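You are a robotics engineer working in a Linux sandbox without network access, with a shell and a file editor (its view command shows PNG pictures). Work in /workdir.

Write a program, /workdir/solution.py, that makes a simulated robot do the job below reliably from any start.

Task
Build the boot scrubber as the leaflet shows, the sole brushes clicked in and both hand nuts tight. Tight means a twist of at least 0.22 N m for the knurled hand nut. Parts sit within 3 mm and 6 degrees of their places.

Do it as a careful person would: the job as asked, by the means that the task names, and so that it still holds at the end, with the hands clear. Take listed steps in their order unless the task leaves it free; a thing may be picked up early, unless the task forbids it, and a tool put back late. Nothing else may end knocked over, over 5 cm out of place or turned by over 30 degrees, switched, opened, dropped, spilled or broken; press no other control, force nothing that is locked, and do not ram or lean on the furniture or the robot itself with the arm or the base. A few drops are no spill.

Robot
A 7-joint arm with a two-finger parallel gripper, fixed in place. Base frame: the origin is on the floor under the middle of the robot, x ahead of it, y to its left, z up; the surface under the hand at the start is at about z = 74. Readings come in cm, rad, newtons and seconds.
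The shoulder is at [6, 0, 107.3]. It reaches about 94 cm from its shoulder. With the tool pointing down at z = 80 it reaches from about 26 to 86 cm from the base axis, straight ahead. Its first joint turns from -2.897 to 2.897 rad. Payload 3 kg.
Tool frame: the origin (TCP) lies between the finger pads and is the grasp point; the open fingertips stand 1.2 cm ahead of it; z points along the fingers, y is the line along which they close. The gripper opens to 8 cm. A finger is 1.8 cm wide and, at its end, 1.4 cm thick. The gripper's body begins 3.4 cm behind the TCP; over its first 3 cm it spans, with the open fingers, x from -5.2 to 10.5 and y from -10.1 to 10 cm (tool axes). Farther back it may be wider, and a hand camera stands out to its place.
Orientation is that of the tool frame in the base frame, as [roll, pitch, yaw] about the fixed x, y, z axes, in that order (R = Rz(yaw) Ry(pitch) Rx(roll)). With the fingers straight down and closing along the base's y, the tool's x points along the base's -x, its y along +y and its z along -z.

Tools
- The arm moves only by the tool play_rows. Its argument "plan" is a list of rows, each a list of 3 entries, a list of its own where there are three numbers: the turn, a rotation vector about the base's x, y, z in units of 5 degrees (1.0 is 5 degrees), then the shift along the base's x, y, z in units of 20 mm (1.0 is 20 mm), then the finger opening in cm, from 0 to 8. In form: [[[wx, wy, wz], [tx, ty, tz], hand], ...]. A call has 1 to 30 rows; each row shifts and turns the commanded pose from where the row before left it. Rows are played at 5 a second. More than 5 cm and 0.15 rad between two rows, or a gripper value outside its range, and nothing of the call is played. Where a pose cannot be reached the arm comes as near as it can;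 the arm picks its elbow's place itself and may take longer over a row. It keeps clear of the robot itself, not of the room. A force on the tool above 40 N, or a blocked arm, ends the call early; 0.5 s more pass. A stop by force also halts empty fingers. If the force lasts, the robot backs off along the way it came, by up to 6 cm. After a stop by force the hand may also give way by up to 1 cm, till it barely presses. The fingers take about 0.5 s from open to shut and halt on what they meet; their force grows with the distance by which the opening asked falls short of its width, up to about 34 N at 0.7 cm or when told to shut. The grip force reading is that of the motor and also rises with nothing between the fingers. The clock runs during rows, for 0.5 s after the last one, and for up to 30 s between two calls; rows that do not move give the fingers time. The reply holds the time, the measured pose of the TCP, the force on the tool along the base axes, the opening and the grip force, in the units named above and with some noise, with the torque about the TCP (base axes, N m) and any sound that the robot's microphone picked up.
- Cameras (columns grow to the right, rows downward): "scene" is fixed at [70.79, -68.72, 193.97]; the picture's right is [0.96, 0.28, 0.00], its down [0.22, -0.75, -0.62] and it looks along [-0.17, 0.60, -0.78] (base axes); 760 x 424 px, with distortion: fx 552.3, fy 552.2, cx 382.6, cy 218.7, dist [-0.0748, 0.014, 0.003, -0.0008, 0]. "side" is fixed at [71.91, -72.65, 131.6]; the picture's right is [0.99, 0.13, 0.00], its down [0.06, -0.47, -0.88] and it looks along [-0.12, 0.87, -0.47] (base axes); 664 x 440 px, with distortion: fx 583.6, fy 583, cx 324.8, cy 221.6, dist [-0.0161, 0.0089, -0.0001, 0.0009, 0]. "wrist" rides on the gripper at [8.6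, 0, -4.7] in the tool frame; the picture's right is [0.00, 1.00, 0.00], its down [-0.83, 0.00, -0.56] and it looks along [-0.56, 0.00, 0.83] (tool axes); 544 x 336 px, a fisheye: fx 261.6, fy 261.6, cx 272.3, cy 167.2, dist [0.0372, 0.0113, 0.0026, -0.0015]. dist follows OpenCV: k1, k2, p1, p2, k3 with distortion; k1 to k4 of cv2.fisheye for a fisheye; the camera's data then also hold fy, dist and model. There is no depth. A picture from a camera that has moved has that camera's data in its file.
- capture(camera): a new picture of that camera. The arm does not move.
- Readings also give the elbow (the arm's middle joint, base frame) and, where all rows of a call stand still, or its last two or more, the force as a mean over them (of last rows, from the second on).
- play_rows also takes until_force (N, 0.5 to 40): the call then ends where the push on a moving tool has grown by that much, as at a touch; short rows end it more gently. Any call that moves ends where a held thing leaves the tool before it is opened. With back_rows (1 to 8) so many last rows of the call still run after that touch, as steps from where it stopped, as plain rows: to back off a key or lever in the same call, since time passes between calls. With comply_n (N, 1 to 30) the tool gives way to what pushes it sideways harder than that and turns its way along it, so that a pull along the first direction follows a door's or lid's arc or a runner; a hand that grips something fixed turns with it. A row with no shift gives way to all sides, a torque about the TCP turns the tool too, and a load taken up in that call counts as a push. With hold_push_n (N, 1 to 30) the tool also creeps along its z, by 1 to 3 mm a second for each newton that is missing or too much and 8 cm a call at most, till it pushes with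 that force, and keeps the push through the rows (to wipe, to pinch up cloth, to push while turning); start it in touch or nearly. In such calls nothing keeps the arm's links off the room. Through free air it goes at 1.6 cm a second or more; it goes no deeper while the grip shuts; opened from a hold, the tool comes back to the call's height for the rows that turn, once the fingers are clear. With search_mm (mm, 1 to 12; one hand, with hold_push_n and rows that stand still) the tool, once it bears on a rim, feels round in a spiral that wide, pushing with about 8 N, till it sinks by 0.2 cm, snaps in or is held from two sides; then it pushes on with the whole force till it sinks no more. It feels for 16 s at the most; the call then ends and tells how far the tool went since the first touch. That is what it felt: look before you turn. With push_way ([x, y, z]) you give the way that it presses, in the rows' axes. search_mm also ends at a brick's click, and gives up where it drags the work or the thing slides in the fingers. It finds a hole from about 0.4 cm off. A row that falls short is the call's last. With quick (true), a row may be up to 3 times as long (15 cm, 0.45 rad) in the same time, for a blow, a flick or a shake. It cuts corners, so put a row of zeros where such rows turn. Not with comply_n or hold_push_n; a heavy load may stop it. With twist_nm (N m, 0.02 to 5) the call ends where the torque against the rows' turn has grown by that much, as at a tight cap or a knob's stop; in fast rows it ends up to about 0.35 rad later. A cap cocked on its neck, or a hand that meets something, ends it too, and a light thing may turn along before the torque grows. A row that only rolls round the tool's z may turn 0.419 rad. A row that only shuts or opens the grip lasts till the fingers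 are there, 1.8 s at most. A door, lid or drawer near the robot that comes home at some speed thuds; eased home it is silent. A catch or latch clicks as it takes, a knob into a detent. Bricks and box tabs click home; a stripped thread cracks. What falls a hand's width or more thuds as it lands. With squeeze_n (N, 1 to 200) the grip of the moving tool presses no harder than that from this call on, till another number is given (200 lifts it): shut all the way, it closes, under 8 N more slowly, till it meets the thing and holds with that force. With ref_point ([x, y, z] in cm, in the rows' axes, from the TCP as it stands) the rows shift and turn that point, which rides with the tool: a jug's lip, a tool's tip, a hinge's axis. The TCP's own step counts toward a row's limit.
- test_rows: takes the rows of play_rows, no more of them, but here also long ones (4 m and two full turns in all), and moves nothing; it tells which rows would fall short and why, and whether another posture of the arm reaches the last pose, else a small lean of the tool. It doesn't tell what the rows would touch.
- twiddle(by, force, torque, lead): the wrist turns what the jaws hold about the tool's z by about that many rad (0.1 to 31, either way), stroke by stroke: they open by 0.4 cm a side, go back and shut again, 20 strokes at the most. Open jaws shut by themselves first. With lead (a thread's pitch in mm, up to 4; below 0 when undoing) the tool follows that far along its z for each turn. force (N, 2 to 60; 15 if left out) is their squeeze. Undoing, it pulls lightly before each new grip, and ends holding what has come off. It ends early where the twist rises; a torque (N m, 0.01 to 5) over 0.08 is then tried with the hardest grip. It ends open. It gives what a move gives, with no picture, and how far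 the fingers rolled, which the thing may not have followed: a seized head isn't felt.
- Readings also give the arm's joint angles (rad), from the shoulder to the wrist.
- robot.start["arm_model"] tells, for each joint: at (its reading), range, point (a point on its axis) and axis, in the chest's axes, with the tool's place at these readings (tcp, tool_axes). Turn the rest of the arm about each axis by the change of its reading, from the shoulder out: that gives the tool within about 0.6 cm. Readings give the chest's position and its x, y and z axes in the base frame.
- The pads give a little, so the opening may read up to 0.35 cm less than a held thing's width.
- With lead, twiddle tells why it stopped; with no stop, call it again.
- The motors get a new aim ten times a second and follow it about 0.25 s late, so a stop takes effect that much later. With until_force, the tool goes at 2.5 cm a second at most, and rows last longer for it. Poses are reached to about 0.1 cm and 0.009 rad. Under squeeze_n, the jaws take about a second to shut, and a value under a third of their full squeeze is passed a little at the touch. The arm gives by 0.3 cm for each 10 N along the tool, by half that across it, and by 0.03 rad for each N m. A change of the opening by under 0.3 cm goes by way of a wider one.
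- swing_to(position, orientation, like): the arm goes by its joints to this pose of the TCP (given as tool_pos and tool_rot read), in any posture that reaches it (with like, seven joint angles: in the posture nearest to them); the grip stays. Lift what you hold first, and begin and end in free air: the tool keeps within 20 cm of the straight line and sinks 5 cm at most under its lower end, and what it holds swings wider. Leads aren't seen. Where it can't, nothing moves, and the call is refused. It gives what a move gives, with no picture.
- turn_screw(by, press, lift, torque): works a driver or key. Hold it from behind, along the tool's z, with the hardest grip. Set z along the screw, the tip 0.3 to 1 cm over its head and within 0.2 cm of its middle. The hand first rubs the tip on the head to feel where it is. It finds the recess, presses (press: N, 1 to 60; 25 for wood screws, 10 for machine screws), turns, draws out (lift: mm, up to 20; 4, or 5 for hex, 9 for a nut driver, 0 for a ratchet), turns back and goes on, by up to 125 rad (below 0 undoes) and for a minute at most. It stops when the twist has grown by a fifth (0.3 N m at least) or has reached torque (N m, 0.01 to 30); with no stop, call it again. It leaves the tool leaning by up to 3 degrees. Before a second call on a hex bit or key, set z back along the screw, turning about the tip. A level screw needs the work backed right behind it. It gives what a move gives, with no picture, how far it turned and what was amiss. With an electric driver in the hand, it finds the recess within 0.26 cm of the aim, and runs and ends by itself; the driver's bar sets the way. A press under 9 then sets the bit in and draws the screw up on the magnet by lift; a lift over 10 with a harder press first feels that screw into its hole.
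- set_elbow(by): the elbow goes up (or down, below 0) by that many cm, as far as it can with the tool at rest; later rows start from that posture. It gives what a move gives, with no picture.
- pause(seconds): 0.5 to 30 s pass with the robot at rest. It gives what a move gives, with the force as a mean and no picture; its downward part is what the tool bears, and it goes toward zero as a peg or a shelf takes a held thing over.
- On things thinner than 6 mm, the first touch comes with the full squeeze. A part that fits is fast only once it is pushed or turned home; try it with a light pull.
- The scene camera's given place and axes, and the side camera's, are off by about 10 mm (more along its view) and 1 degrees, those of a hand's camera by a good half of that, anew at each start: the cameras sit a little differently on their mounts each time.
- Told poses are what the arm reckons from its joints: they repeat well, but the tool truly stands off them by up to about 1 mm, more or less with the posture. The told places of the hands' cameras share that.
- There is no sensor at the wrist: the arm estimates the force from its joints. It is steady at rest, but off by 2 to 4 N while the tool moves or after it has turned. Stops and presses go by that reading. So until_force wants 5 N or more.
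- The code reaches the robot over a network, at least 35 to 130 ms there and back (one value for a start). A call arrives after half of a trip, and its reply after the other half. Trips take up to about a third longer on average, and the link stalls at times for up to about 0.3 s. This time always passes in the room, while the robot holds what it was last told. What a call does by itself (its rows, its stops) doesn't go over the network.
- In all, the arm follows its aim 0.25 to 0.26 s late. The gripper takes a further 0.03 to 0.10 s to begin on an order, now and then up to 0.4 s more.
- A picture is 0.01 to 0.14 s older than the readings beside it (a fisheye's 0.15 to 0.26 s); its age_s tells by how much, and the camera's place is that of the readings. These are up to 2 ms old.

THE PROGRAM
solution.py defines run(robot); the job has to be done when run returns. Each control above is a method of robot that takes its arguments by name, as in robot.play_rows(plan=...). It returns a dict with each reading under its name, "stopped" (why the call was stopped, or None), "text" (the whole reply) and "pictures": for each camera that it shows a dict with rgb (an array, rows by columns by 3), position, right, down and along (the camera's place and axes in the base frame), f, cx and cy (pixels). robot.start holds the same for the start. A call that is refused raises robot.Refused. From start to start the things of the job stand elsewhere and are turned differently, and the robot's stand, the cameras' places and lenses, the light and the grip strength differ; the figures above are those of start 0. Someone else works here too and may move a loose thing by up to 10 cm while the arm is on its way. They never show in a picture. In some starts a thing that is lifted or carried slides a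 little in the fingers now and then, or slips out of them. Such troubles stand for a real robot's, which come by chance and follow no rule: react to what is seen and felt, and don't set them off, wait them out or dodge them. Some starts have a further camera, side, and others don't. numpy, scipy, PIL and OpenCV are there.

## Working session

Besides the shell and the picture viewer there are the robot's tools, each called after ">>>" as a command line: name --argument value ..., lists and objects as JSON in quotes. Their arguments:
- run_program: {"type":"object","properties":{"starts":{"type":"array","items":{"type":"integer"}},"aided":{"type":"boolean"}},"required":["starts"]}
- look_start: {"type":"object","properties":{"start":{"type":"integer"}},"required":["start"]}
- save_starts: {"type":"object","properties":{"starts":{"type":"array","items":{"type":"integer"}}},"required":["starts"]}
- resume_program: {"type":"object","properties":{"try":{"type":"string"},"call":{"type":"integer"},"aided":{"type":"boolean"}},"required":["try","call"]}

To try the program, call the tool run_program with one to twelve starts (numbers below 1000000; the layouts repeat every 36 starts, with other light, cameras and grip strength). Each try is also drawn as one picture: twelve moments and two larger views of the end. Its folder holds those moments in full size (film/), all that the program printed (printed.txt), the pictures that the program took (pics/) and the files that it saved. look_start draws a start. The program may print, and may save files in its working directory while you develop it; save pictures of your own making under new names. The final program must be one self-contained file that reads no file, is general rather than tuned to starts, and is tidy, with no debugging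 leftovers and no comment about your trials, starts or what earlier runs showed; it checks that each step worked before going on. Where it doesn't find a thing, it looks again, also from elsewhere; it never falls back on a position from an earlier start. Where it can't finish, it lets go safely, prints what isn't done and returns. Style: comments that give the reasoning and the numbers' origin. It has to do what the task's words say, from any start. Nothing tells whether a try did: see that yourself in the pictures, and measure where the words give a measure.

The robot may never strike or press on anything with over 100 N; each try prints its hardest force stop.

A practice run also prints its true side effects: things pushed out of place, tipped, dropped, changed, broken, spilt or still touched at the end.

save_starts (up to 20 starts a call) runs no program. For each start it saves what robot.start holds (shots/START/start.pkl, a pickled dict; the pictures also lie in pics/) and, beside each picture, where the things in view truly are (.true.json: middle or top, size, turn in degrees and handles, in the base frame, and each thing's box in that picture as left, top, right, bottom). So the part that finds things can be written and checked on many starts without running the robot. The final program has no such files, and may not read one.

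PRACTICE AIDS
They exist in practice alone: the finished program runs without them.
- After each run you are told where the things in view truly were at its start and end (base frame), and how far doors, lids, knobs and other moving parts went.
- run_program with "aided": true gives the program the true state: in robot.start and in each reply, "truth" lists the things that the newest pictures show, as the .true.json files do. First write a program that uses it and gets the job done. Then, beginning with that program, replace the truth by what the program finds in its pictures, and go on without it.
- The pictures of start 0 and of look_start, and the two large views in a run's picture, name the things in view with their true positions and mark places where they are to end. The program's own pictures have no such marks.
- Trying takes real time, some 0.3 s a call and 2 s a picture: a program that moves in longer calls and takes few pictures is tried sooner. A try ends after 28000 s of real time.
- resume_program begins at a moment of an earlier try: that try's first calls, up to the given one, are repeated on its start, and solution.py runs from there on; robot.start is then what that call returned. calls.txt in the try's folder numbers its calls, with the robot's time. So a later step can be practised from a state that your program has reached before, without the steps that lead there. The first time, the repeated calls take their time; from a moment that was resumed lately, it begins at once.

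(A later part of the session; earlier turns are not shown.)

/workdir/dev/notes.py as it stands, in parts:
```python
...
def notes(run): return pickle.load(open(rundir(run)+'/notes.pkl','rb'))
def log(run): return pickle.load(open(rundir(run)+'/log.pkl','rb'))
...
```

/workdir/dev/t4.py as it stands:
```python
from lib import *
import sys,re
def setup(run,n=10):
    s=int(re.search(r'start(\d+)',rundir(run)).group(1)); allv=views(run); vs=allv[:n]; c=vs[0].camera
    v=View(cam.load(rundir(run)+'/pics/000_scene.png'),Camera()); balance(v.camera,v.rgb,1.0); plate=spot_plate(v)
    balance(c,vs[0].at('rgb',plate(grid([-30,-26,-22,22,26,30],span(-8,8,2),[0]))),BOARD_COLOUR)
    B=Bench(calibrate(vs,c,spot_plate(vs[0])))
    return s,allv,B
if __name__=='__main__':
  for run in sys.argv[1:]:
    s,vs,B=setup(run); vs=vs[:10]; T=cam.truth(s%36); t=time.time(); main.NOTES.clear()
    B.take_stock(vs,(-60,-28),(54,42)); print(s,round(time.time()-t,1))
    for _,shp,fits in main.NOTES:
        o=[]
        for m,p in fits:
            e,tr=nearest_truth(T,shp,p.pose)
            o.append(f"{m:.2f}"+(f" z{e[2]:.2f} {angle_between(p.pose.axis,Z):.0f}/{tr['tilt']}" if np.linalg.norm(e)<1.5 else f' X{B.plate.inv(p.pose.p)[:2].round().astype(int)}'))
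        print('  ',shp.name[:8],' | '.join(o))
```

```bash
cd /workdir && cat src/50_arm.py src/60_bench.py
```

```text
# ---------------------------------------------------------------------------------------------
# The arm
# ---------------------------------------------------------------------------------------------

EYE = np.array([8.6, 0.0, -4.7])    # the wrist camera in the tool frame, and the way it looks
SIGHT = unit(np.array([-0.56, 0.0, 0.83]))
ROLL_RANGE = (-209, 119)            # of the last joint


def posture(tool):
    """A guess at the arm's posture, elbow up: the forearm's frame, and the last joint's angle.

    By the arm's model the links are 32.7 and 39.3 long, and the forearm's axis is bent by 12
    degrees. The last joint sits 8.8 beyond the wrist and 20.7 behind the TCP.
    """
    joint = tool.p - 20.7 * tool.axis
    onward = unit(joint - SHOULDER)
    wrist = joint - 8.8 * unit(onward - (onward @ tool.axis) * tool.axis)
    distance, back = np.linalg.norm(SHOULDER - wrist), unit(SHOULDER - wrist)
    side = unit(np.cross(back, Z))
    rise = np.degrees(np.arccos(np.clip((distance ** 2 + 39.3 ** 2 - 32.7 ** 2) / (2 * 39.3 * distance), -1, 1)))
    along, bent = turn(np.outer([rise, 0.8 * (rise + 12)], side)) @ back
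    roll = (heading(-bent @ tool.R * [-1, 1, 1]) + 225) % 360 - 225
    return Pose(wrist, np.column_stack([along, side, np.cross(along, side)])), roll


def wrist_roll(tool):
    return posture(tool)[1]


def reach_margin(tool):
    """What is to spare of the elbow's range, which keeps the wrist 20.0 to 71.9 from the shoulder,
    or of the last joint's, in tens of degrees. This sorts out poses; test_rows has the last word.
    """
    forearm, roll = posture(tool)
    distance = np.linalg.norm(forearm.p - SHOULDER)
    return min(distance - 20.0, 71.9 - distance, (roll - ROLL_RANGE[0]) / 10, (ROLL_RANGE[1] - roll) / 10)


def lean_and_yaw(tool):
    """The tool's turn as a lean about x and y and a yaw, counted the way the last joint is wound."""
    lean = swing(-Z, tool.axis)
    roughly = heading(tool.p - SHOULDER) - wrist_roll(tool)
    return lean + Z * (roughly + (heading(-(turn(-lean) @ tool.R)[:, 0]) - roughly + 180) % 360 - 180)


def path(poses, step=4.0, angle=7.5):
    """Small steps through the poses, the first left out, never turning past the last joint's stop."""
    steps = []
    for a, b in zip(poses, poses[1:]):
        start, end = lean_and_yaw(a), lean_and_yaw(b)
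        count = max(np.linalg.norm(b.p - a.p) / step, np.linalg.norm(end - start) / angle)
        for t in np.linspace(0, 1, int(np.ceil(count - 1e-6)) + 1)[1:]:
            turns = start + t * (end - start)
            steps.append(Pose(a.p + t * (b.p - a.p), turn(turns * [1, 1, 0]) @ turn(turns * Z) @ DOWN))
    return steps


def looking_at(target, distance, yaw, pitch):
    """The tool pose with the target in the middle of the picture. Pitch 34 looks straight down."""
    R = turn(Z * yaw) @ turn(Y * pitch) @ DOWN
    return Pose(target - R @ (EYE + distance * SIGHT), R)


class Arm:
    """The robot's controls, in terms of poses, and its latest readings.

    Rows count from the commanded pose, which isn't told and differs from the measured one while
    something pushes on the hand. So it is reckoned along here, as `aim`.
    """

    def __init__(self, robot):
        self.robot, self.camera = robot, Camera()
        self.sounds = []
        self.read(robot.pause(seconds=0.5))
        self.aim, self.hand = self.tool, min(self.opening, 8.0)  # the pose and opening asked for

    def read(self, reply):
        self.tool = Pose(reply['tool_pos'], Rotation.from_euler('xyz', reply['tool_rot']).as_matrix())
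        self.opening, self.rolled = reply['opening'], np.degrees(reply['joint angles'][6])
        self.force, self.torque = np.array(reply['contact_force']), np.array(reply['wrist_torque'])
        self.sounds += re.findall('[a-z]+', str(reply.get('heard') or ''))
        return reply['stopped']

    def rows(self, poses):
        return [[(turn_vector(b.R @ a.R.T) / 5).tolist(), ((b.p - a.p) / 2).tolist(), self.hand]
                for a, b in zip([self.aim] + poses, poses)]

    def play(self, poses, rest=0, **options):
        """Goes through the poses, a row each, and rests so many rows. Returns why it was stopped."""
        poses = poses + ([self.aim] + poses)[-1:] * rest
        for start in range(0, len(poses), 30):
            part = poses[start:start + 30]
            stopped = self.read(self.robot.play_rows(plan=self.rows(part), **options))
            self.aim = self.tool if stopped else part[-1]
            if stopped:
                return stopped
        return None

    def move(self, poses, step=4.0, rest=1):
        """Goes through free air; any stop is a surprise."""
        stopped = self.play(path([self.aim] + poses, step), rest)
        # Unloaded, the hand is at its aim but for the joints' friction, so this stops any drift.
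        self.aim = Pose((self.aim.p + self.tool.p) / 2, self.tool.R)
        if stopped or self.tool.gap(poses[-1])[0] > 1.5:
            self.aim = self.tool
            raise Failed(f'the arm stopped on its way ({stopped})')

    def settle(self, goal):
        """Takes out the millimetre by which the joints' friction may leave the hand off its goal."""
        if self.tool.gap(goal)[0] > 0.08:
            self.play([self.aim.shifted(0.7 * (goal.p - self.tool.p))], 1)

    def feel(self, shift, force, step=0.5):
        """Shifts the hand slowly till the push has grown by the force. Returns why it stopped."""
        start, way = self.aim, unit(shift)
        stopped = self.play(path([start, start.shifted(shift)], step), until_force=force)
        if stopped and "row's line" in stopped:
            self.aim = start.shifted(way * (way @ (self.tool.p - start.p)))
        return stopped

    def search(self, width):
        """Bears lightly on a rim and feels round for the hole, by up to so many cm."""
        self.play([], rest=4, hold_push_n=6, search_mm=10 * width, push_way=[0, 0, -1])
        self.aim = self.tool

    def roll(self, place, by, lead=0.0):
        """Sets the hand upright at the place and rolls it clockwise, sinking by `lead` for each turn."""
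        upright = turn(swing(self.aim.axis, -Z)) @ self.aim.R
        poses = [Pose(place - lead * angle / 360 * Z, turn(-angle * Z) @ upright)
                 for angle in np.linspace(0, by, int(abs(by) / 23) + 2)]  # a row may roll 24 degrees
        stopped = self.play(path([self.aim, poses[0]]) + poses[1:])
        if stopped:
            raise Failed(f'the wrist stopped as it turned ({stopped})')

    def twist(self, readings):
        """The torque about the vertical, as a mean of so many readings."""
        values = [self.torque[2]]
        while len(values) < readings:
            self.read(self.robot.pause(seconds=0.5))
            values.append(self.torque[2])
        return np.mean(values)

    def fingers(self, opening, squeeze=200):
        self.hand = float(min(opening, 8.0))
        self.play([], rest=2, squeeze_n=squeeze)

    def can_follow(self, poses):
        rows = self.rows(path([self.aim] + poses, 25.0, 60.0))
        return not rows or 'fall short' not in self.robot.test_rows(plan=rows)['text']

    def look(self):
        picture = self.robot.capture(camera='wrist')['pictures']['wrist']
        return View(picture, self.camera, self.tool, self.opening)


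# ---------------------------------------------------------------------------------------------
# What is known of the bench, and where the hand has room
# ---------------------------------------------------------------------------------------------

Part = namedtuple('Part', 'shape pose views')  # a loose part and the pictures that show it there
Held = namedtuple('Held', 'shape pose')        # a part in the fingers, in the tool's frame

HAND_BOXES = [
    ((-2.4, -10.1, -6.0), (2.4, 10.1, -3.4)),   # the palm, which widens toward the flange
    ((-3.1, -10.3, -10.3), (3.1, 10.3, -6.0)),
    ((-5.2, -1.6, -10.3), (7.0, 1.6, -5.0)),    # the camera's stalk, and the box opposite
    ((7.0, -1.6, -10.3), (12.0, 1.6, -3.4)),    # the camera
    ((-4.5, -9.8, -14.5), (4.5, 9.8, -10.3)),   # the last link with its handle and plug
    ((-5.5, -5.5, -28.0), (5.5, 5.5, -14.5)),
]
FOREARM_BOX = ((-6, -12, -6), (39, 12, 6))


def box_distance(points, boxes):
    """The distance of the nearest point from the boxes; below zero where one is inside."""
    boxes = np.array(boxes)
    out = np.maximum(boxes[:, 0] - points[:, None], points[:, None] - boxes[:, 1])
    return (np.linalg.norm(np.maximum(out, 0), axis=2) + np.minimum(out.max(2), 0)).min(initial=99)


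class Bench:
    def __init__(self, plate):
        self.plate, self.board = plate, plate.shifted(-BOARD.height * Z)
        self.leaflet = None
        self.loose = []   # Parts
        self.fitted = []  # entries of STEPS

    def ground(self, points, margin=0.0):
        """The height of the bench, board or plate under the points."""
        return (self.board.p[2] + BOARD.height * BOARD.covers(self.board, points, margin)
                + PLATE_TOP * PLATE.covers(self.plate, points, margin))

    def resting(self, shape, pose):
        skin = pose(shape.skin)
        return pose.shifted(Z * (self.ground(skin) - skin[:, 2]).max())

    def obstacles(self, without=None):
        """Points on everything that stands up from the ground."""
        own = [box_skin((x - 0.55, y - 0.55, 0), (x + 0.55, y + 0.55, POST_TOP), 1.1) for x, y in POSTS]
        own += [box_skin((x - 1.2, SLOT_Y - 1.2, 0), (x + 1.2, SLOT_Y + 1.2, SLOT_TOP), 1.2) for x in (-6, 6)]
        own += [seat(shape.skin) for shape, seat in self.fitted]
        points = [self.plate(np.concatenate(own))]
        for part in self.loose:
            if part is not without:
                points.append(part.pose(part.shape.skin))
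                if part.shape is BAR:
                    points.append(part.pose(box_skin((-5.5, -1.3, 0), (5.5, 1.3, 1.3), 1.3)))  # holder
        if self.leaflet:
            card = self.leaflet(box_skin(LEAFLET.low - [0.5, 0.5, -0.2], LEAFLET.high + [0.5, 0.5, 0], 1.5))
            rims = card[abs(self.leaflet.inv(card)[:, 0]) > LEAFLET.high[0]]
            points += [card] + [rims - share * (rims[:, 2:] - BENCH_Z) * Z for share in span(0.1, 1, 0.1)]
        return np.concatenate(points)

    def room(self, tool, opening, obstacles, held=None):
        """The narrowest gap between the arm, with what it holds, and the things around."""
        near = tool.inv(obstacles[np.linalg.norm(obstacles - tool((0, 0, -10)), axis=1) < 22])
        fingers = finger_boxes(opening)
        corners = tool(np.concatenate([grid(*zip(*box)) for box in fingers[::3] + HAND_BOXES]))
        above = corners[:, 2] - self.ground(corners, 0.3)
        # Heights are known better than places, so the fingertips' gap to the ground counts fourfold.
        gaps = [box_distance(near, fingers + HAND_BOXES), 4 * above[:16].min(), above[16:].min(),
                box_distance(posture(tool)[0].inv(obstacles), [FOREARM_BOX])]
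        if held:
            gaps.append(box_distance(held.pose.inv(near), [(held.shape.low, held.shape.high)]))
        return min(gaps)

    def missing(self, shape):
        return sum(s is shape for s, _ in STEPS) - sum(entry[0] is shape for entry in self.fitted + self.loose)

    def taken(self, point):
        """Whether something known is at this spot already."""
        things = [part[:2] for part in self.loose] + [(s, self.plate @ seat) for s, seat in self.fitted]
        x, y, _ = self.plate.inv(point)
        at_slot = np.hypot(abs(x) - 6, y - SLOT_Y) < 2
        return at_slot or any(shape.covers(pose, point, 0.4) for shape, pose in things)

    def fit_lying(self, views, shape, upright):
        """Fits a part that stands level or leans over the board's edge, as (merit, pose)."""
        shifts = grid(*[shape.probe * span(-2, 2, 0.7)] * 2, [0])
        starts = best_guesses(views, shape, [upright], shifts)
        merit, pose = best_fit(views, shape, starts, (1, 1, 0.02, 0.3, 0.3, 10))
        around = self.ground(upright.p + (shape.high[0] + 0.5) * SPOKES)
        if shape.tilts and around.max() > self.ground(upright.p, -0.5):
            hinge = unit(np.cross(around @ SPOKES, Z))
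            poses = [self.resting(shape, about(upright(shape.level * Z), hinge * tilt) @ upright)
                     for tilt in shape.tilts]
            starts = best_guesses(views, shape, poses, shifts, count=2)
            leaning = best_fit(views, shape, starts, (1, 1, 0.12, 1.5, 1.5, 10))
            return max((merit, pose), leaning, key=first)
        return merit, pose

    def take_stock(self, views, low, high):
        """Finds the loose parts anew within a rectangle of the plate's frame."""
        xs, ys = np.arange(low[0], high[0], CELL), np.arange(low[1], high[1], CELL)
        ground = self.plate(grid(xs, ys, [0])).reshape(len(xs), len(ys), 3)
        ground[..., 2] = self.ground(ground)
        places = [self.plate.inv(part.pose.p)[:2] for part in self.loose]
        self.loose = [part for part, place in zip(self.loose, places)
                      if (place < np.add(low, 3)).any() or (place > np.add(high, -3)).any()]
        # The plainest go first, so that a hub isn't taken for a sleeve, nor bristles for a nut.
        for shape in [*RINGS, BRUSH, BAR, NUT, SLEEVE]:
            if not self.missing(shape):
                continue
            fits = []
            for spot in likely_spots(views, shape, ground, self.plate.R):
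                near = nearest_views(views, spot(shape.middle))
                tried = any(shape.covers(part.pose, spot.p) for _, part in fits)
                if near and not tried and not self.taken(spot.p):
                    merit, pose = self.fit_lying(near, shape, spot)
                    fits.append((merit, Part(shape, pose, near)))
                if len(fits) > self.missing(shape) + 2:
                    break
            note('stock', shape, fits)
            for merit, part in sorted(fits, key=first, reverse=True):
                if merit > shape.least_merit and self.missing(shape) and not self.taken(part.pose.p):
                    self.loose.append(part)
```

```bash
cd /workdir && cat src/70_job.py
```

```text
# ---------------------------------------------------------------------------------------------
# The job
# ---------------------------------------------------------------------------------------------

# Views as (x, y in the plate's frame, distance, yaw, pitch). Every spot of the bench is in two or
# three of them; those of the plate are turned far apart for the calibration.
OVERVIEW = (0, 9, 40, 0, 14)
SURVEY = [(0, 0, 32, 150, 22), (0, 0, 32, 80, 10), (-33, -6, 28, 50, 22), (-33, 16, 28, 20, 22),
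          (4, 18, 28, 0, 15), (4, -12, 26, 0, 25), (0, 0, 32, -80, 10), (33, -6, 28, -50, 22),
          (30, 19, 29, -30, 15)]
WHOLE_BENCH = (-62, -28), (54, 44)
HOVER = 6.0       # the last look before a grip is taken from this far back along the fingers
PLAY = 1.6        # the fingers open this much wider than the part that they come down on
RELEASE = 0.6     # and this much to let go, which still fits between two seated brushes
THREAD_LEAD = 0.125  # M8
TIGHT = 0.32      # N m: the 0.22 asked for, and three times the noise of the measured twist


def approach(tool):
    """The poses of a pick: back along the fingers, at the grip, and lifted."""
    return [tool.shifted(-HOVER * tool.axis), tool, tool.shifted(5 * Z)]


class Job:
    def __init__(self, robot):
        self.robot, self.arm = robot, Arm(robot)
        self.bench, self.held = None, None

    # --- Getting about

    def route(self, goal, *onward):
        """The lowest way to the goal that leaves 2 cm to everything, or None."""
        start, obstacles = self.arm.tool, self.bench.obstacles()
        opening = max(self.arm.opening, self.arm.hand)

        def free(poses, gap):
            return all(reach_margin(pose) > -0.5 and self.bench.room(pose, opening, obstacles, self.held) > gap
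                       for pose in path(poses, 2.5))

        over_plate = Pose(self.bench.plate.p, turn(Z * heading(self.bench.plate.R[:, 1])) @ DOWN)
        for via, height in itertools.product(([], [over_plate]), (8, 12, 16, 20, 24, 29, 34)):
            high = [pose.shifted(max(BENCH_Z + height - pose.p[2], 0) * Z) for pose in [start, *via, goal]]
            if (free(high, 2.0) and free([start, high[0]], 0.1) and free([high[-1], goal], 0.1)
                    and self.arm.can_follow([*high, goal, *onward])):
                return high + [goal]
        return None

    def go_to_any(self, goals):
        """Goes to the first of the poses that can be got to, and returns its index."""
        for index, poses in enumerate(goals[:12]):
            way = self.route(*poses)
            if way:
                self.arm.move(way, rest=2)
                return index
        raise Failed('there is no way for the hand to get there')

    def rise(self, by):
        self.arm.move([self.arm.tool.shifted(max(by, 0) * Z)], step=1.5)

    # --- Looking

    def view_of(self, x, y, distance, yaw, pitch):
        plate = self.bench.plate
        goals = [looking_at(plate((x, y, 0)), distance + back, heading(plate.R[:, 1]) + yaw, pitch + more)
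                 for back in (0, 8) for more in (0, -8, 8, -16, 16, -24, 24)]
        self.go_to_any([[goal] for goal in goals if reach_margin(goal) > 1])
        return self.arm.look()

    def views_of(self, places):
        views, self.arm.hand = [], 8.0
        for place in places:
            try:
                views.append(self.view_of(*place))
            except Failed as why:
                print(f'A view is left out: {why}.')
        return views

    def glimpses(self):
        """Pictures in which to seek the plate: the fixed cameras', then the hand's from high up."""
        pictures = self.robot.start['pictures']
        yield from (pictures[name] for name in ('scene', 'side') if name in pictures)
        for direction in (0, 45, -45):
            towards = turn(Z * direction)
            self.arm.move([Pose(SHOULDER + towards @ (42, 0, 5), towards @ turn(20 * Y) @ DOWN)], rest=2)
            yield from (self.robot.capture(camera=name)['pictures'][name] for name in ('wrist', 'scene'))

    def survey(self):
        """Finds the plate, the camera's mount, the leaflet and the loose parts."""
        self.rise(max(BENCH_Z + 30 - self.arm.tool.p[2], 0))  # above the leaflet's top
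        for picture in self.glimpses():
            view = View(picture, Camera())
            balance(view.camera, view.rgb, 1.0)  # the room is mostly grey
            plate = spot_plate(view)
            if plate:
                break
        else:
            raise Failed('the plate is nowhere to be seen')
        self.bench = Bench(plate)
        view = self.view_of(*OVERVIEW)
        flanks = plate(grid((-30, -26, -22, 22, 26, 30), span(-8, 8, 2), [0]))
        balance(view.camera, view.at('rgb', flanks), BOARD_COLOUR)
        self.bench = Bench(spot_plate(view) or plate)
        self.bench.leaflet = spot_leaflet([view], self.bench.plate)
        views = [view] + self.views_of(SURVEY)
        self.bench = bench = Bench(calibrate(views, view.camera, self.bench.plate))
        bench.board = refine(views, BOARD, bench.board, np.array([3, 3, 0.01, 0.02, 0.02, 3]), (12, 6, 3))[0]
        bench.leaflet = spot_leaflet(views, bench.plate)
        bench.take_stock(views, *WHOLE_BENCH)
        note('survey', bench.plate, bench.board, bench.leaflet, view.camera.mount, view.camera.gains)

    def look_around(self, point):
        """Takes stock anew as far round a point as a part may have been moved, and a little more."""
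        x, y, _ = self.bench.plate.inv(point)
        yaw = heading(point - SHOULDER) - heading(self.bench.plate.R[:, 1])
        views = self.views_of([(x, y, 28, yaw + side, 10) for side in (-50, 50)])
        self.bench.take_stock(views, (x - 17, y - 17), (x + 17, y + 17))

    def track_plate(self, view):
        """The plate is loose, so it is measured again in each picture by which a part is put on it."""
        plate, share = refine([view], PLATE, self.bench.plate, np.array([0.3, 0.3, 0.02, 0.01, 0.01, 1]), (8, 4, 2))
        note('plate', share, self.bench.plate.inv @ plate)
        if share < 0.25:
            raise Failed('the plate is not where it was')
        self.bench.plate = plate

    # --- Picking up and putting down

    def grips_on(self, part):
        """The grips that have room and are in reach, as (cost, tool, grip), the best first."""
        shape, obstacles, options = part.shape, self.bench.obstacles(without=part), []
        for grip in sorted(shape.grips, key=lambda grip: grip.cost):
            if options and grip.cost > min(options, key=first)[0] + 1.5 / len(options):
                break
            for spin in shape.spins:
                tool = part.pose @ Pose(R=turn(Z * spin)) @ grip.pose
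                way = [tool.shifted(by) for by in (0 * Z, -3 * tool.axis, -HOVER * tool.axis, 3 * Z, 8 * Z, 14 * Z)]
                reach = min(map(reach_margin, way))
                if reach < 0.1:
                    continue
                room = min(self.bench.room(pose, shape.width + PLAY, obstacles) for pose in way)
                if room > 0.2:
                    turning = abs(wrist_roll(tool) - self.arm.rolled)
                    cost = (grip.cost + 3 * ramp(room, 1.2, 0.2) + ramp(reach, 1.5, 0) + turning / 400
                            + angle_between(tool.axis, -Z) / 100)
                    options.append((cost, tool, grip))
        return sorted(options, key=first)

    def look_closely(self, part):
        """Measures the part again from just above, or finds that it has been moved."""
        view, shape = self.arm.look(), part.shape
        self.bench.loose.remove(part)
        merit, pose = best_fit([view], shape, [part.pose], (0.5, 0.5, 0.04, 0.3, 0.3, 5), (9, 5, 3))
        note('close', shape, merit, part.pose, pose)
        if merit < shape.least_merit or pose.gap(part.pose)[0] > 0.5:
            raise Failed('it is not where it was seen')
        tilt = 0.3 + angle_between(pose.axis, Z) / 5
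        views = [view] + part.views
        part = Part(shape, refine(views, shape, pose, (0.1, 0.1, tilt / 20, tilt, tilt, 2), (4, 2))[0], views)
        self.bench.loose.append(part)
        return part

    def fetch(self, shape):
        arm, bench = self.arm, self.bench
        if not any(part.shape is shape for part in bench.loose):
            bench.take_stock(self.views_of(SURVEY[1:]), *WHOLE_BENCH)
        parts = [part for part in bench.loose if part.shape is shape]
        options = sorted(((cost, tool, part) for part in parts for cost, tool, _ in self.grips_on(part)), key=first)
        if not options:
            raise Failed('the fingers cannot get at one' if parts else 'none is to be seen')
        arm.hand = shape.width + PLAY
        part = options[self.go_to_any([approach(tool) for _, tool, _ in options])][2]
        part = self.look_closely(part)
        options = sorted(self.grips_on(part), key=lambda option: option[0] + option[1].gap(arm.tool)[1] / 10)
        if not options:
            raise Failed('the fingers cannot get at it')
        cost, tool, grip = options[0]
        if tool.gap(arm.tool)[1] > 12:
            self.go_to_any([approach(tool)])
        note('grip', shape, cost, part.pose, tool)
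        arm.move([tool.shifted(-4 * tool.axis)], step=1.5, rest=0)
        stopped = arm.feel(4 * tool.axis, 8)
        if arm.tool.gap(tool)[0] > 0.4:
            raise Failed(f'the fingers did not get down beside it ({stopped})')
        arm.fingers(0)
        if not -0.8 < arm.opening - shape.width < 0.45:  # bristles are narrower than their block
            raise Failed(f'the fingers closed to {arm.opening:.1f} cm')
        bench.loose.remove(part)
        self.held = Held(shape, grip.pose.inv.shifted(arm.tool.inv(tool.p) * [1, 0, 1]))
        self.rise(5)
        if not grip.square:
            raise Regrip('it could only be reached askew')

    def put_down(self):
        """Stands the part on a free spot of the board, where it can be gripped from straight above."""
        arm, bench, (shape, in_hand) = self.arm, self.bench, self.held
        obstacles, options = bench.obstacles(), []
        spots = bench.board(grid(span(-33, 33, 2), span(-9, 9, 2), [BOARD.height]))
        spots = spots[~PLATE.covers(bench.plate, spots, shape.high[0] + 2)]
        gaps = np.linalg.norm(spots[:, None, :2] - obstacles[::3, :2], axis=2).min(1) - shape.high[0]
        awkward = np.maximum(abs(np.linalg.norm((spots - SHOULDER)[:, :2], axis=1) - 55) - 20, 0)
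        costs = 4 * ramp(gaps, 4, 0) + awkward + np.linalg.norm(spots - arm.tool.p, axis=1) / 50
        for index, spin in itertools.product(np.argsort(costs)[:8], range(0, 360, 30)):
            pose = Pose(spots[index], turn(Z * spin))
            tool = pose @ in_hand.inv
            way = [tool.shifted(rise * Z) for rise in (0.3, 4, 9)]
            if all(reach_margin(p) > 1 and bench.room(p, shape.width + PLAY, obstacles, self.held) > 0.5 for p in way):
                options.append((costs[index] + tool.gap(arm.tool)[1] / 200, tool, pose))
        options.sort(key=first)
        _, tool, pose = options[self.go_to_any([[tool.shifted(3 * Z), tool] for _, tool, _ in options])]
        arm.feel(-3.8 * Z, 6)
        self.let_go(PLAY)
        self.rise(6)
        self.look_around(pose.p)

    def let_go(self, wider=RELEASE):
        self.arm.fingers(max(self.arm.opening, self.held.shape.width) + wider)
        self.held = None

    # --- Putting parts in their places

    def stop_height(self, tool, obstacles):
        """How far above the pose the hand has to stop, as when the post's top nears the palm."""
        for rise in np.arange(10, -0.1, -0.25):
            if self.bench.room(tool.shifted(rise * Z), self.held.shape.width + RELEASE, obstacles) < 0.15:
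                return rise + 0.25
        return 0.0

    def carry_over(self, seat):
        """Brings the part over its seat and measures both there. Returns the tool pose that seats it."""
        arm, bench, (shape, in_hand) = self.arm, self.bench, self.held
        obstacles, options = bench.obstacles(), []
        tip = POST_TOP - seat.p[2]
        above = (tip + 4.5) * Z
        for spin in shape.spins:
            turned = seat @ Pose(R=turn(Z * spin))
            tool = bench.plate @ turned @ in_hand.inv
            if min(reach_margin(tool), reach_margin(tool.shifted(above))) > 1:
                stop = self.stop_height(tool, obstacles)
                if stop < max(tip - 1.5 if isinstance(shape, Round) else 0, 0.6):
                    options.append((abs(wrist_roll(tool) - arm.rolled) / 200 + stop, tool, turned))
        if not options:
            raise Regrip('the hand would have no room at its place')
        options.sort(key=first)
        turned = options[self.go_to_any([[tool.shifted(above), tool] for _, tool, _ in options])][2]
        view = arm.look()
        self.track_plate(view)
        merit, pose = fit_held(view, shape, view.tool @ in_hand)
        note('held', shape, merit, in_hand, view.tool.inv @ pose)
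        if merit > 0.25:
            self.held = Held(shape, view.tool.inv @ pose)
        return bench.plate @ turned @ self.held.pose.inv

    def lower(self, tool, rim, inside, end, force=7):
        """Lowers the part into or onto its seat, down to `end`.

        The heights count from the seating pose. Off its mark, the part would stop at `rim`; it has
        entered once it is below `inside`.
        """
        arm, start = self.arm, tool.shifted((rim + 0.8) * Z)
        arm.move([Pose((*tool.p[:2], max(arm.tool.p[2] - 2, start.p[2])), tool.R), start], 2.0)
        arm.settle(start)
        stopped = arm.feel((end - rim - 0.8) * Z, force, step=0.4)
        note('lower', end, bool(stopped), arm.tool.p - tool.p, arm.force)
        if arm.tool.p[2] - tool.p[2] > inside:
            arm.search(0.5)
            note('search', arm.tool.p - tool.p, arm.force)
        if arm.tool.p[2] - tool.p[2] > inside:
            raise Regrip('it did not find its way in')

    def place(self, shape, seat):
        tool = self.carry_over(seat)
        stop, tip = self.stop_height(tool, self.bench.obstacles()), POST_TOP - seat.p[2]
        if shape is BRUSH:
            self.lower(tool, 0.9, max(stop, 0.25) + 0.3, max(stop, 0.25))
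        elif shape is BAR:
            self.lower(tool, SLOT_TOP - PLATE_TOP, 0.25, -0.4, 9)
        elif shape is NUT:
            self.lower(tool, tip, tip - 0.4, tip - 0.8, 9)
        else:
            self.lower(tool, tip, tip - 0.9, stop + 0.25)
        self.arm.sounds.clear()
        self.let_go(RELEASE if shape is BRUSH else PLAY)

    def click_in(self, seat):
        """Presses the brush home with the shut fingertips.

        Pressing it in while it is held would do, but opening the loaded fingers can spring it out.
        """
        arm = self.arm
        upright = turn(swing(arm.tool.axis, -Z)) @ arm.tool.R
        top = Pose((self.bench.plate @ seat)((0, 0, BRUSH.height + 1.2)), upright)
        self.rise(4)
        arm.hand = 1.0
        for along in (0, 2.5, -2.5):
            spot = top.shifted(along * self.bench.plate.R[:, 0])
            arm.move([spot.shifted(1.2 * Z)], rest=2)
            arm.feel(-1.8 * Z, 14, step=0.25)
            note('press', list(arm.sounds), arm.tool.p - spot.p, arm.force)
            arm.move([spot.shifted(1.2 * Z)], step=0.6, rest=0)
            if arm.sounds[-1:] == ['snap']:
                return
        raise Failed('it did not click in')

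    def screw_down(self, seat):
        """Runs the nut down its thread, a little over five and a half turns, and tightens it."""
        # At this height the pads cover the knurled head all the way down.
        centre = (self.bench.plate @ seat)((0, 0, 2.2))
        for strokes in (8, 1, 1, 1, 1, 2, 2, 2):
            for _ in range(strokes):
                centre = self.stroke(centre)
            if self.tighten(centre) >= TIGHT:
                self.sweep(centre)
                return
        raise GiveUp('a hand nut does not get tight')

    def grip_nut(self, centre, squeeze):
        """Grips the nut with the wrist wound back. Returns the place to which it has drawn the hand."""
        arm = self.arm
        arm.roll(centre, ROLL_RANGE[0] + 20 - arm.rolled)
        arm.fingers(0, squeeze)
        if abs(arm.opening - NUT.width) > 0.45:
            raise Failed('it is not on its post')
        return np.array([*arm.tool.p[:2], centre[2]])

    def stroke(self, centre):
        """Three quarters of a turn with a grip so light that it slips once the nut is down.

        The nut centres the hand along the fingers' closing line, which at the end lies across
        that of the start. Following it keeps side loads off the loose plate. Returns the centre.
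        """
        arm = self.arm
        arm.roll(self.grip_nut(centre, 14), 270, THREAD_LEAD)
        force, before = arm.force, centre
        centre = np.array([*arm.tool.p[:2], centre[2]])
        arm.fingers(NUT.width + PLAY)
        note('stroke', centre - before, force - arm.force)
        return centre

    def tighten(self, centre):
        """Turns the nut on in small steps with the full grip. Returns the twist that it withstood.

        The torque reading drifts as the wrist rolls, so the twist is taken as the drop in that
        reading when the fingers let go, with the wrist at rest.
        """
        arm = self.arm
        place = self.grip_nut(centre, 200)
        loaded = slack = arm.twist(3)
        for _ in range(12):
            arm.roll(place, 4)
            loaded = arm.twist(4 if arm.torque[2] - slack > TIGHT else 1)
            if loaded - slack > TIGHT + 0.06:
                break
        arm.fingers(NUT.width + PLAY)
        twist = loaded - arm.twist(4)
        note('tighten', loaded - slack, twist)
        return twist

    def sweep(self, centre):
        place = self.grip_nut(centre, 200)
        for _ in range(14):
            self.arm.roll(place, 4)
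        self.arm.fingers(NUT.width + PLAY)

    def check(self, shape, seat):
        """Draws the hand back and looks whether the part is in its place, if need be twice."""
        pose = self.bench.plate @ seat
        self.rise(max(3, self.bench.plate.p[2] + POST_TOP + 4 - self.arm.tool.p[2]))
        for views in (lambda: [self.arm.look()], lambda: self.views_of([(*seat.p[:2], 28, 0, 10)])):
            merit, seen = best_fit(views(), shape, [pose], (0.1, 0.1, 0.5, 0, 0, 0), (6, 4, 2))
            note('check', shape, pose, merit, seen.p - pose.p)
            if merit > 0.27 and seen.gap(pose)[0] < 0.9:
                return
        raise Failed('it is not to be seen in its place')

    def fit(self, shape, seat):
        trouble = None
        for _ in range(7):
            try:
                if trouble:
                    self.recover(trouble)
                if not self.held:
                    self.fetch(shape)
                self.place(shape, seat)
                if shape is BRUSH:
                    self.click_in(seat)
                if shape is NUT:
                    self.screw_down(seat)
                self.check(shape, seat)
                self.bench.fitted.append((shape, seat))
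                return
            except Failed as why:
                print(f'Trouble with a {shape.name}: {why}.')
                note('trouble', shape, str(why))
                trouble = why
        raise GiveUp(f'a {shape.name} could not be fitted')

    def recover(self, trouble):
        """Frees the hand, and finds out how things lie if the part isn't in it."""
        arm, place = self.arm, self.arm.tool.p
        if self.held and arm.opening < self.held.shape.width - min(0.8, self.held.shape.width / 2):
            self.held = None
        if not self.held and arm.hand < arm.opening:
            arm.fingers(arm.opening + RELEASE)
        self.rise(self.bench.plate.p[2] + POST_TOP + 5 - place[2])
        if not self.held:
            self.look_around(place)
        elif isinstance(trouble, Regrip):
            self.put_down()

    def withdraw(self):
        """Puts down what is held and takes the hand clear of the work."""
        if self.held:
            self.recover(Regrip())
        self.arm.fingers(8)
        self.rise(BENCH_Z + 26 - self.arm.tool.p[2])


def run(robot):
    job, left = Job(robot), list(STEPS)
    try:
        job.survey()
        while left:
            job.fit(*left[0])
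            del left[0]
        print('The boot scrubber is built.')
    except (Failed, GiveUp, robot.Refused) as why:
        print(f'Stopped: {why}. Not fitted: {", ".join(shape.name for shape, _ in left)}.')
    try:
        job.withdraw()
    except (Failed, robot.Refused) as why:
        print(f'The hand could not be taken away: {why}.')
```

```bash
cd /workdir && ls dev runs && cat dev/build.sh dev/tail_log.py dev/notes.py dev/calls.py dev/lib.py dev/ed.py
```

```text
dev:
base0.py
build.sh
cal0.py
cal1.py
cal2.py
calls.py
cam.py
ed.py
fake.py
leaf.py
leaf2.py
lib.py
main.py
meas.py
mont.py
notes.py
ov.py
ov2.py
pr.sh
slips.py
t1.py
t2.py
t3.py
t4.py
t5.py
t6.py
t7.py
t8.py
t9.py
tail_log.py
tail_survey.py
tail_x.py
u1.py
u10.py
u2.py
u3.py
u4.py
u5.py
u5b.py
u6.py
u7.py
u8.py
u9.py
x15.npy

runs:
002_start1
004_start15
005_start15
006_start15
007_start15
008_start15
009_start15
010_start15
011_start12
011_start23
011_start27
011_start9
012_start27
013_start12
013_start15
013_start23
013_start27
013_start3
013_start9
014_start36
014_start45
014_start46
014_start47
014_start48
014_start59
014_start60
014_start61
014_start63
014_start69
cd /workdir; cat src/[0-9]*.py > dev/main.py; cat dev/main.py "$@" > solution.py


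# ---- dev logging
import pickle as _pk, traceback as _tb, time as _time
class _Log:
    def __init__(s, r):
        s.r = r; s.start = r.start; s.Refused = r.Refused; s.log = [('start', {}, s.slim(r.start))]
    def slim(s, d):
        d = dict(d); d['pictures'] = {k: {a: b for a, b in p.items() if a != 'rgb'} for k, p in d.get('pictures', {}).items()}
        return d
    def __getattr__(s, n):
        def f(**k):
            d = getattr(s.r, n)(**k); s.log.append((n, k, s.slim(d))); return d
        return f
_run = run
def _plain(x):
    if isinstance(x, Pose): return {'p': x.p, 'R': x.R}
    if isinstance(x, Shape): return x.name
    if isinstance(x, View): return None
    if isinstance(x, (list, tuple)): return [_plain(y) for y in x]
    return x
def note(*a): NOTES.append((len(_R.log), _plain(a)))
def run(robot):
    global _R
    _R = r = _Log(robot); t = _time.time(); c = _time.process_time()
    try: _run(r)
    except Exception: print(_tb.format_exc())
    _pk.dump(r.log, open('log.pkl', 'wb')); _pk.dump(NOTES, open('notes.pkl', 'wb')); print('real', round(_time.time() - t), 'cpu', round(_time.process_time() - c))
from lib import *
import sys
def P(d): return Pose(d['p'],d['R'])
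def notes(run): return pickle.load(open(rundir(run)+'/notes.pkl','rb'))
def log(run): return pickle.load(open(rundir(run)+'/log.pkl','rb'))
SH={s.name:s for s in[BRUSH,BAR,SLEEVE,NUT,*RINGS]}
def six(p): return f'{p.p}{turn_vector(p.R).round(1)}'
def f(x):
    if isinstance(x,dict): return six(P(x))
    if isinstance(x,float): return f'{x:.2f}'
    if isinstance(x,np.ndarray) and abs(x).max()>2: return str(x.round(1))
    return str(x)
def loaded(run):
    n=[n for _,n in notes(run) if n[0]=='survey'][0]; c=Camera(); c.mount=P(n[4]); c.gains=n[5]; B=Bench(P(n[1])); B.board=P(n[2]); B.leaflet=P(n[3])
    return views(run,c),B
if __name__=='__main__':
    kinds=sys.argv[2].split(','); lo,hi=map(int,sys.argv[3:5]) if len(sys.argv)>3 else (0,9999)
    for i,n in notes(sys.argv[1]):
        if n[0] in kinds and lo<=i<=hi:
            if n[0] in('held','close'): s=f'{n[0]} {n[1][-6:]} {n[2]:.2f} '+six(P(n[3]).inv@P(n[4]))
            elif n[0]=='grip': T=P(n[4]); s=f'grip {n[1][-6:]} {n[2]:.1f} tilt {angle_between(P(n[3]).axis,Z):.0f} lean {angle_between(T.axis,-Z):.0f} {T.p.round(1)}'
            elif n[0]=='stock': s=f'stock {n[1]} '+' '.join(f"{m:.2f}{p[1]['p'][:2].round()}" for m,p in n[2])
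            else: s=' '.join(map(f,n))
            print(i,re.sub(r' +',' ',s))
from notes import *
def show(run,lo,hi,name=None,text=False):
    L=log(run)
    for i in range(lo,min(hi+1,len(L))):
        n,k,d=L[i]
        if n=='test_rows': continue
        opts={a:b for a,b in k.items() if a!='plan'}
        s=f"{i} {n[:4]} {len(k.get('plan',[]))} {' '.join(f'{a[:5]}={b}' for a,b in opts.items())}"
        if 'plan' in k:
            s+=f" h{k['plan'][-1][2]:.1f}"
        if 'tool_pos' in d and n!='capture':
            s+=f" >{np.round(d['tool_pos'],1)} o{d['opening']} F{np.round(d['contact_force']).astype(int)} {d.get('heard') or ''} {(d['stopped'] or '')[15:50]}"
        if name and d.get('truth'):
            T=[t for t in d['truth'] if name in t['name'] and np.linalg.norm(np.array(t['centre'])[:2]-np.array(d.get('tool_pos',[0,0]))[:2])<6]
            s+=' '.join(f" | {t['centre']} y{t.get('yaw')} t{t.get('tilt')}" for t in T)
        print(re.sub(r' +',' ',s))
        if text: print(d['text'])
if __name__=='__main__': show(sys.argv[1],int(sys.argv[2]),int(sys.argv[3]),*sys.argv[4:])
from main import *
import main, cam, pickle, glob, time, os, leaf2
from mont import mont
np.set_printoptions(precision=2,suppress=True,linewidth=200,legacy='1.25')
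def rundir(r): return sorted(glob.glob(f'/workdir/runs/{r}'))[-1]
def views(run,camera=None):
    run=rundir(run); camera=camera or Camera(); L=pickle.load(open(run+'/log.pkl','rb')); fs=sorted(glob.glob(run+'/pics/*_wrist.png'),key=lambda f:int(os.path.basename(f).split('_')[0])); out=[]
    caps=[]; last=None
    for i,(n,k,d) in enumerate(L):
        if 'tool_pos' in d: last=d
        if n=='capture' and k['camera']=='wrist': caps.append((i,d,last))
    for f,(i,d,last) in zip(fs[-len(caps):],caps):
        p=dict(d['pictures']['wrist']); p['rgb']=cv2.imread(f)[:,:,::-1]
        v=View(p,camera,Pose(last['tool_pos'],Rotation.from_euler('xyz',last['tool_rot']).as_matrix()),last['opening']); v.file=f; v.truth=d.get('truth'); v.i=i; out.append(v)
    return out
def draw(v,items,s=1,crop=None,reach=None):
    im=np.clip(v.rgb*v.camera.gains,0,255).astype(np.uint8)[:,:,::-1]; o=np.zeros(2)
    if crop is not None:
        c,h,out=crop; c=v.project(c); s=out/(2*h); o=c-h
        im=cv2.warpAffine(im,np.array([[s,0,-o[0]*s],[0,s,-o[1]*s]]),(out,out),flags=cv2.INTER_CUBIC)
    else: im=cv2.warpAffine(im,np.array([[s,0,0],[0,s,0.]]),(int(im.shape[1]*s),int(im.shape[0]*s)),flags=cv2.INTER_CUBIC)
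    for sh,P in items:
        e=P.inv(v.pose.p)
        for E in sh.edges(e)+sh.details(e):
            for u in (v.project(P(E.points))-o)*s: cv2.circle(im,tuple(np.round(u).astype(int).tolist()),1,(0,255,0),-1)
        if reach:
            for u in (Matches(v,sh,P,reach).pixels-o)*s: cv2.circle(im,tuple(np.round(u).astype(int).tolist()),1,(255,0,255),-1)
    return im
def closeup(v,sh,P,out=260,reach=None,m=.75):
    c=P(sh.middle); h=max(sh.size)*m*262/np.linalg.norm(c-v.pose.p)
    return draw(v,[(sh,P)],crop=(c,h,out),reach=reach)
KEY={'sole brush':'brush','mud bar':'mud','spacer sleeve':'sleeve','hand nut':'nut'}
def nearest_truth(T,sh,P):
    c=P(sh.middle); C=[t for t in T if KEY.get(sh.name,'ring') in t['name']]
    if not C: return np.full(3,99.),{'tilt':-1,'yaw':0}
    t=min(C,key=lambda t:np.linalg.norm(c-t['centre'])); return c-t['centre'],t
import re
def sub(f,a,b,n=1):
    p='/workdir/src/'+f; s=open(p).read(); assert s.count(a)>=1,(f,a); assert n==0 or s.count(a)==n,(f,a,s.count(a)); open(p,'w').write(s.replace(a,b))
def between(f,a,z,b):
    """replace from a up to (not including) z; z None = end"""
    p='/workdir/src/'+f; s=open(p).read(); i=s.index(a); j=len(s) if z is None else s.index(z,i+1); open(p,'w').write(s[:i]+b+s[j:])
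```

```bash
cd /workdir/dev && cat fake.py slips.py u9.py; ls ../runs/014_start59 ../runs/014_start59/film; cat ../runs/014_start59/printed.txt | head -30
```

```text
# kinematic dry run: survey pictures of a real run, then vision stubbed
from t4 import *
class Fake:
    Refused=RuntimeError
    def __init__(s): s.T=Pose([45,10,104],DOWN); s.o=8; s.t=0; s.n=0; s.job=None
    def rep(s): return dict(tool_pos=s.T.p,tool_rot=Rotation.from_matrix(s.T.R).as_euler('xyz'),opening=s.o,**{'joint angles':[np.radians(wrist_roll(s.T))]*7},contact_force=[0,0,0],wrist_torque=[0,0,.5*(s.o<4)],stopped=None,heard='snap')
    def pause(s,seconds): return s.rep()
    def test_rows(s,plan): assert len(plan)<=30; return dict(text='ok')
    def capture(s,camera): return dict(pictures=dict(wrist=s.pic))
    def play_rows(s,plan,**k):
        assert 1<=len(plan)<=30; s.t+=.2*len(plan)+.6; s.n+=1
        for w,t,h in plan:
            w=np.array(w)*5; assert np.linalg.norm(t)*2<=5 and np.linalg.norm(w)<=(24 if np.hypot(*w[:2])<1e-3 else 8.59),(w,t)
            s.T=Pose(s.T.p+np.array(t)*2,turn(w)@s.T.R); s.o=max(h,s.w)
        return s.rep()
if __name__=='__main__':
  for run in sys.argv[1:]:
    s,vs,B=setup(run); B.leaflet=spot_leaflet(vs[:10],B.plate); B.take_stock(vs[:10],*WHOLE_BENCH)
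    print('leaflet first view',B.plate.inv(spot_leaflet(vs[:1],B.plate).p),B.plate.inv(B.leaflet.p))
    R=Fake(); R.pic=vs[0].picture; J=Job(R); J.bench=B; J.look_around=lambda p:B.loose.append(Part(shp,Pose(p),[])); J.look_closely=lambda p:p; J.track_plate=lambda v:None; main.best_fit=lambda v,s,p,*a:(1,p[0]); main.fit_held=lambda v,s,e:(1,e)
    for shp,seat in STEPS:
        R.w=shp.width; main.NOTES.clear(); t=time.time()
        try: J.fit(shp,seat)
        except GiveUp as e: print(e); B.fitted.append((shp,seat))
        print(s,shp.name,round(R.t),round(time.time()-t,1),[(round(n[2],1),round(angle_between(n[4].axis,-Z)),round(wrist_roll(n[4]))) for n in main.NOTES if n[0]=='grip'],[n[1] for n in main.NOTES if n[0]=='lower'])
from notes import *
T=lambda d:Pose(d['tool_pos'],Rotation.from_euler('xyz',d['tool_rot']).as_matrix())
for run in sys.argv[1:]:
    L=log(run); prev=None; out=[]
    for i,(n,k,d) in enumerate(L):
        if n!='play_rows': continue
        if k['plan'][-1][2]>0 : prev=None; continue
        tool=T(d); C=[t for t in d.get('truth') or [] if 'plate' not in t['name']]
        if not C: continue
        if prev: C=[t for t in C if t['name']==prev[1]['name']] or C
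        t=min(C,key=lambda t:np.linalg.norm(t['centre']-tool.p)); c=tool.inv(t['centre'])
        if 'left the tool' in (d['stopped'] or ''): out.append(f"{i} OUT {t['name'][-6:]} z{tool.p[2]:.0f} ->{t['centre']} t{t['tilt']} {d.get('heard')}"); prev=None; continue
        if np.linalg.norm(c)>5: continue
        lean=angle_between(tool.axis,-Z)
        if prev and (np.linalg.norm(c-prev[0])>.25 or abs(t['tilt']-prev[1]['tilt'])>3+angle_between(tool.R[2],prev[2])): out.append(f"{i} {t['name'][-6:]} {prev[0].round(1)}>{c.round(1)} t{prev[1]['tilt']}>{t['tilt']} {'F' if 'until_force' in k else 'S' if 'search_mm' in k else ''}")
        prev=(c,t,tool.R[2])
    print(run,re.sub(r' +',' ','; '.join(out)))
from notes import *
import collections
res=collections.defaultdict(list)
def held(view,shape,expected,lee):
    fr=Pose(view.tool.p,expected.R if shape in(BRUSH,BAR) else np.column_stack([np.cross(view.tool.R[:,1],expected.axis),view.tool.R[:,1],expected.axis]))
    shifts=grid([0],span(-.2,.2,.2),span(-3,.3,.15))@fr.R.T
    return best_fit([view],shape,[expected]+best_guesses([view],shape,[expected],shifts,shape.probe/2),lee,(10,6,3),fr)
for run in sys.argv[1:]:
    V,B=loaded(run); plate=B.plate; fresh=False
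    for i,n in notes(run):
        if n[0]=='plate': plate=plate@P(n[2])
        if n[0]=='grip': fresh=True
        if n[0]=='held' and fresh:
            fresh=False; v=[v for v in V if v.i<i][-1]; sh=SH[n[1]]; tp=[t for t in v.truth if 'plate' in t['name']]
            if not tp: continue
            ep=(plate.p-tp[0]['centre'])*[1,1,0]; ex=v.tool@P(n[3]); R=ex.R
            for k,(m,p) in dict(prior=(0,ex),yz=held(v,sh,ex,(0,.2,.2,0,0,0)),xyz=held(v,sh,ex,(.1,.2,.2,0,0,0))).items():
                e=(nearest_truth(v.truth,sh,p)[0]-ep)@R; res[n[1].split()[-1],k].append(np.r_[m,e])
                if abs(e).max()>.5: print(run,i,n[1],k,round(m,2),e)
for k,r in res.items():
    r=np.array(r); print(*k,len(r),'merit',np.sort(r[:,0])[:3],'med',np.median(r[:,1:],0),'p90',np.percentile(abs(r[:,1:]),90,0))
../runs/014_start59:
calls.txt
film
film.png
log.pkl
notes.pkl
pics
printed.txt
solution.py

../runs/014_start59/film:
00_0s.png
01_25s.png
02_55s.png
03_78s.png
04_105s.png
05_134s.png
06_159s.png
07_201s.png
08_250s.png
09_311s.png
10_389s.png
11_458s.png
Trouble with a sole brush: the arm stopped on its way (stopped in row 11: the held thing left the tool; the commanded pose is now the measured one).
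Trouble with a sole brush: it could only be reached askew.
Trouble with a sole brush: none is to be seen.
Trouble with a sole brush: none is to be seen.
Trouble with a sole brush: none is to be seen.
Trouble with a sole brush: none is to be seen.
Trouble with a sole brush: none is to be seen.
Trouble with a sole brush: none is to be seen.
Trouble with a sole brush: none is to be seen.
Stopped: a sole brush could not be fitted. Not fitted: sole brush, spacer sleeve, spacer sleeve, red ring, red ring, blue ring, blue ring, yellow ring, yellow ring, hand nut, hand nut, mud bar.
real 432 cpu 53
```

```bash
cd /workdir/dev && python slips.py 014_start59 014_start63 014_start46 014_start47 014_start45| cut -c1-900; cat > v1.py <<'E'
from notes import *
import collections
for run in sys.argv[1:]:
    L=log(run); print(run,[(i,d['heard']) for i,(n,k,d) in enumerate(L) if d.get('heard')])
    print('  ',[ (i,round(n[1],2),round(n[3][2],2)) for i,n in notes(run) if n[0]=='lower' and n[2]], [(i,n[1].round(2)) for i,n in notes(run) if n[0]=='search'])
E
python v1.py 014_start36 014_start48 014_start60 014_start63 014_start69 014_start45
```

```text
014_start59 60 OUT brush z91 ->[58.4, 42.9, 77.3] t0 None
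014_start63 39 brush [ 0.1 -0.2 0.2]>[ 0.1 -0. 2.6] t0>0 ; 86 brush [ 0.1 -0.1 0.1]>[ 0.1 -0.1 0.4] t0>0 ; 106 OUT brush z88 ->[38.9, -18.0, 76.5] t0 None; 255 OUT e ring z82 ->[46.7, 46.9, 75.8] t0 None; 272 OUT e ring z91 ->[48.0, 22.8, 81.0] t0 thud
014_start46 41 brush [-0.1 0.1 0.2]>[0. 0. 0.4] t0>0 ; 62 brush [-0.1 -0. 0.2]>[-0.1 -0. 0.7] t0>1 
014_start47 95 brush [-0.1 0.1 0.7]>[-0.1 0. 0.2] t6>0 ; 99 brush [-0.1 0.1 0.2]>[0. 0.1 0.7] t0>1 ; 119 brush [0.2 0.1 0.2]>[ 0.1 0.1 -0.8] t0>0 
014_start45 145 brush [-0.1 0. 0.1]>[-0.1 0.1 -0.7] t0>0 ; 171 brush [ 0.1 -0. 0.2]>[ 0.2 0. -0.8] t0>0 ; 181 brush [ 0.1 -0. -0.9]>[ 0.1 -0.1 -1.3] t0>1 
014_start36 [(48, 'snap'), (67, 'snap'), (86, 'snap'), (134, 'snap')]
   [(165, 5.0, 8.62), (181, 3.75, 6.64), (226, 1.25, 4.26), (271, 0.6, 0.71), (459, -0.4, -0.12)] []
014_start48 [(48, 'snap'), (68, 'snap'), (87, 'snap'), (106, 'snap')]
   [(65, 0.25, 0.4), (187, 3.75, 6.66), (217, 1.25, 4.45), (232, 0.25, 1.95), (247, 0.25, 2.05), (262, 0.6, 0.63), (414, 0.6, 0.69), (539, -0.4, -0.16)] []
014_start60 [(48, 'snap'), (70, 'snap'), (110, 'snap'), (149, 'snap')]
   [(45, 0.25, 0.5), (107, 0.25, 0.53), (286, 0.6, 0.77), (380, 0.6, 1.24)] [(381, array([-0.06, -0.08,  0.69]))]
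014_start63 [(45, 'snap'), (47, 'pop'), (74, 'snap'), (94, 'snap'), (130, 'snap'), (168, 'snap'), (272, 'thud')]
   [(46, 0.25, 1.45), (91, 0.25, 0.41), (230, 4.0, 8.31), (292, 1.25, 4.32), (307, 0.25, 1.99), (322, 0.25, 1.96), (433, 0.6, 0.72), (527, -0.4, 1.86)] [(47, array([0.2 , 0.02, 1.45])), (231, array([-0.22,  0.  ,  3.52])), (528, array([-0.12,  0.11, -0.1 ]))]
014_start69 [(48, 'snap'), (67, 'snap'), (105, 'snap'), (143, 'snap'), (159, 'thud')]
   [(159, 6.25, 8.77), (189, 3.75, 6.73), (234, 1.5, 6.11), (250, 0.25, 1.95), (281, 0.6, 0.7)] [(235, array([ 0.11, -0.33,  0.95]))]
014_start45 [(49, 'snap'), (68, 'snap'), (85, 'snap')]
   [(85, 0.25, 0.64), (148, 0.25, 2.33)] [(86, array([-0.11, -0.06,  0.19])), (149, array([ 0.01, -0.14,  2.34]))]
```

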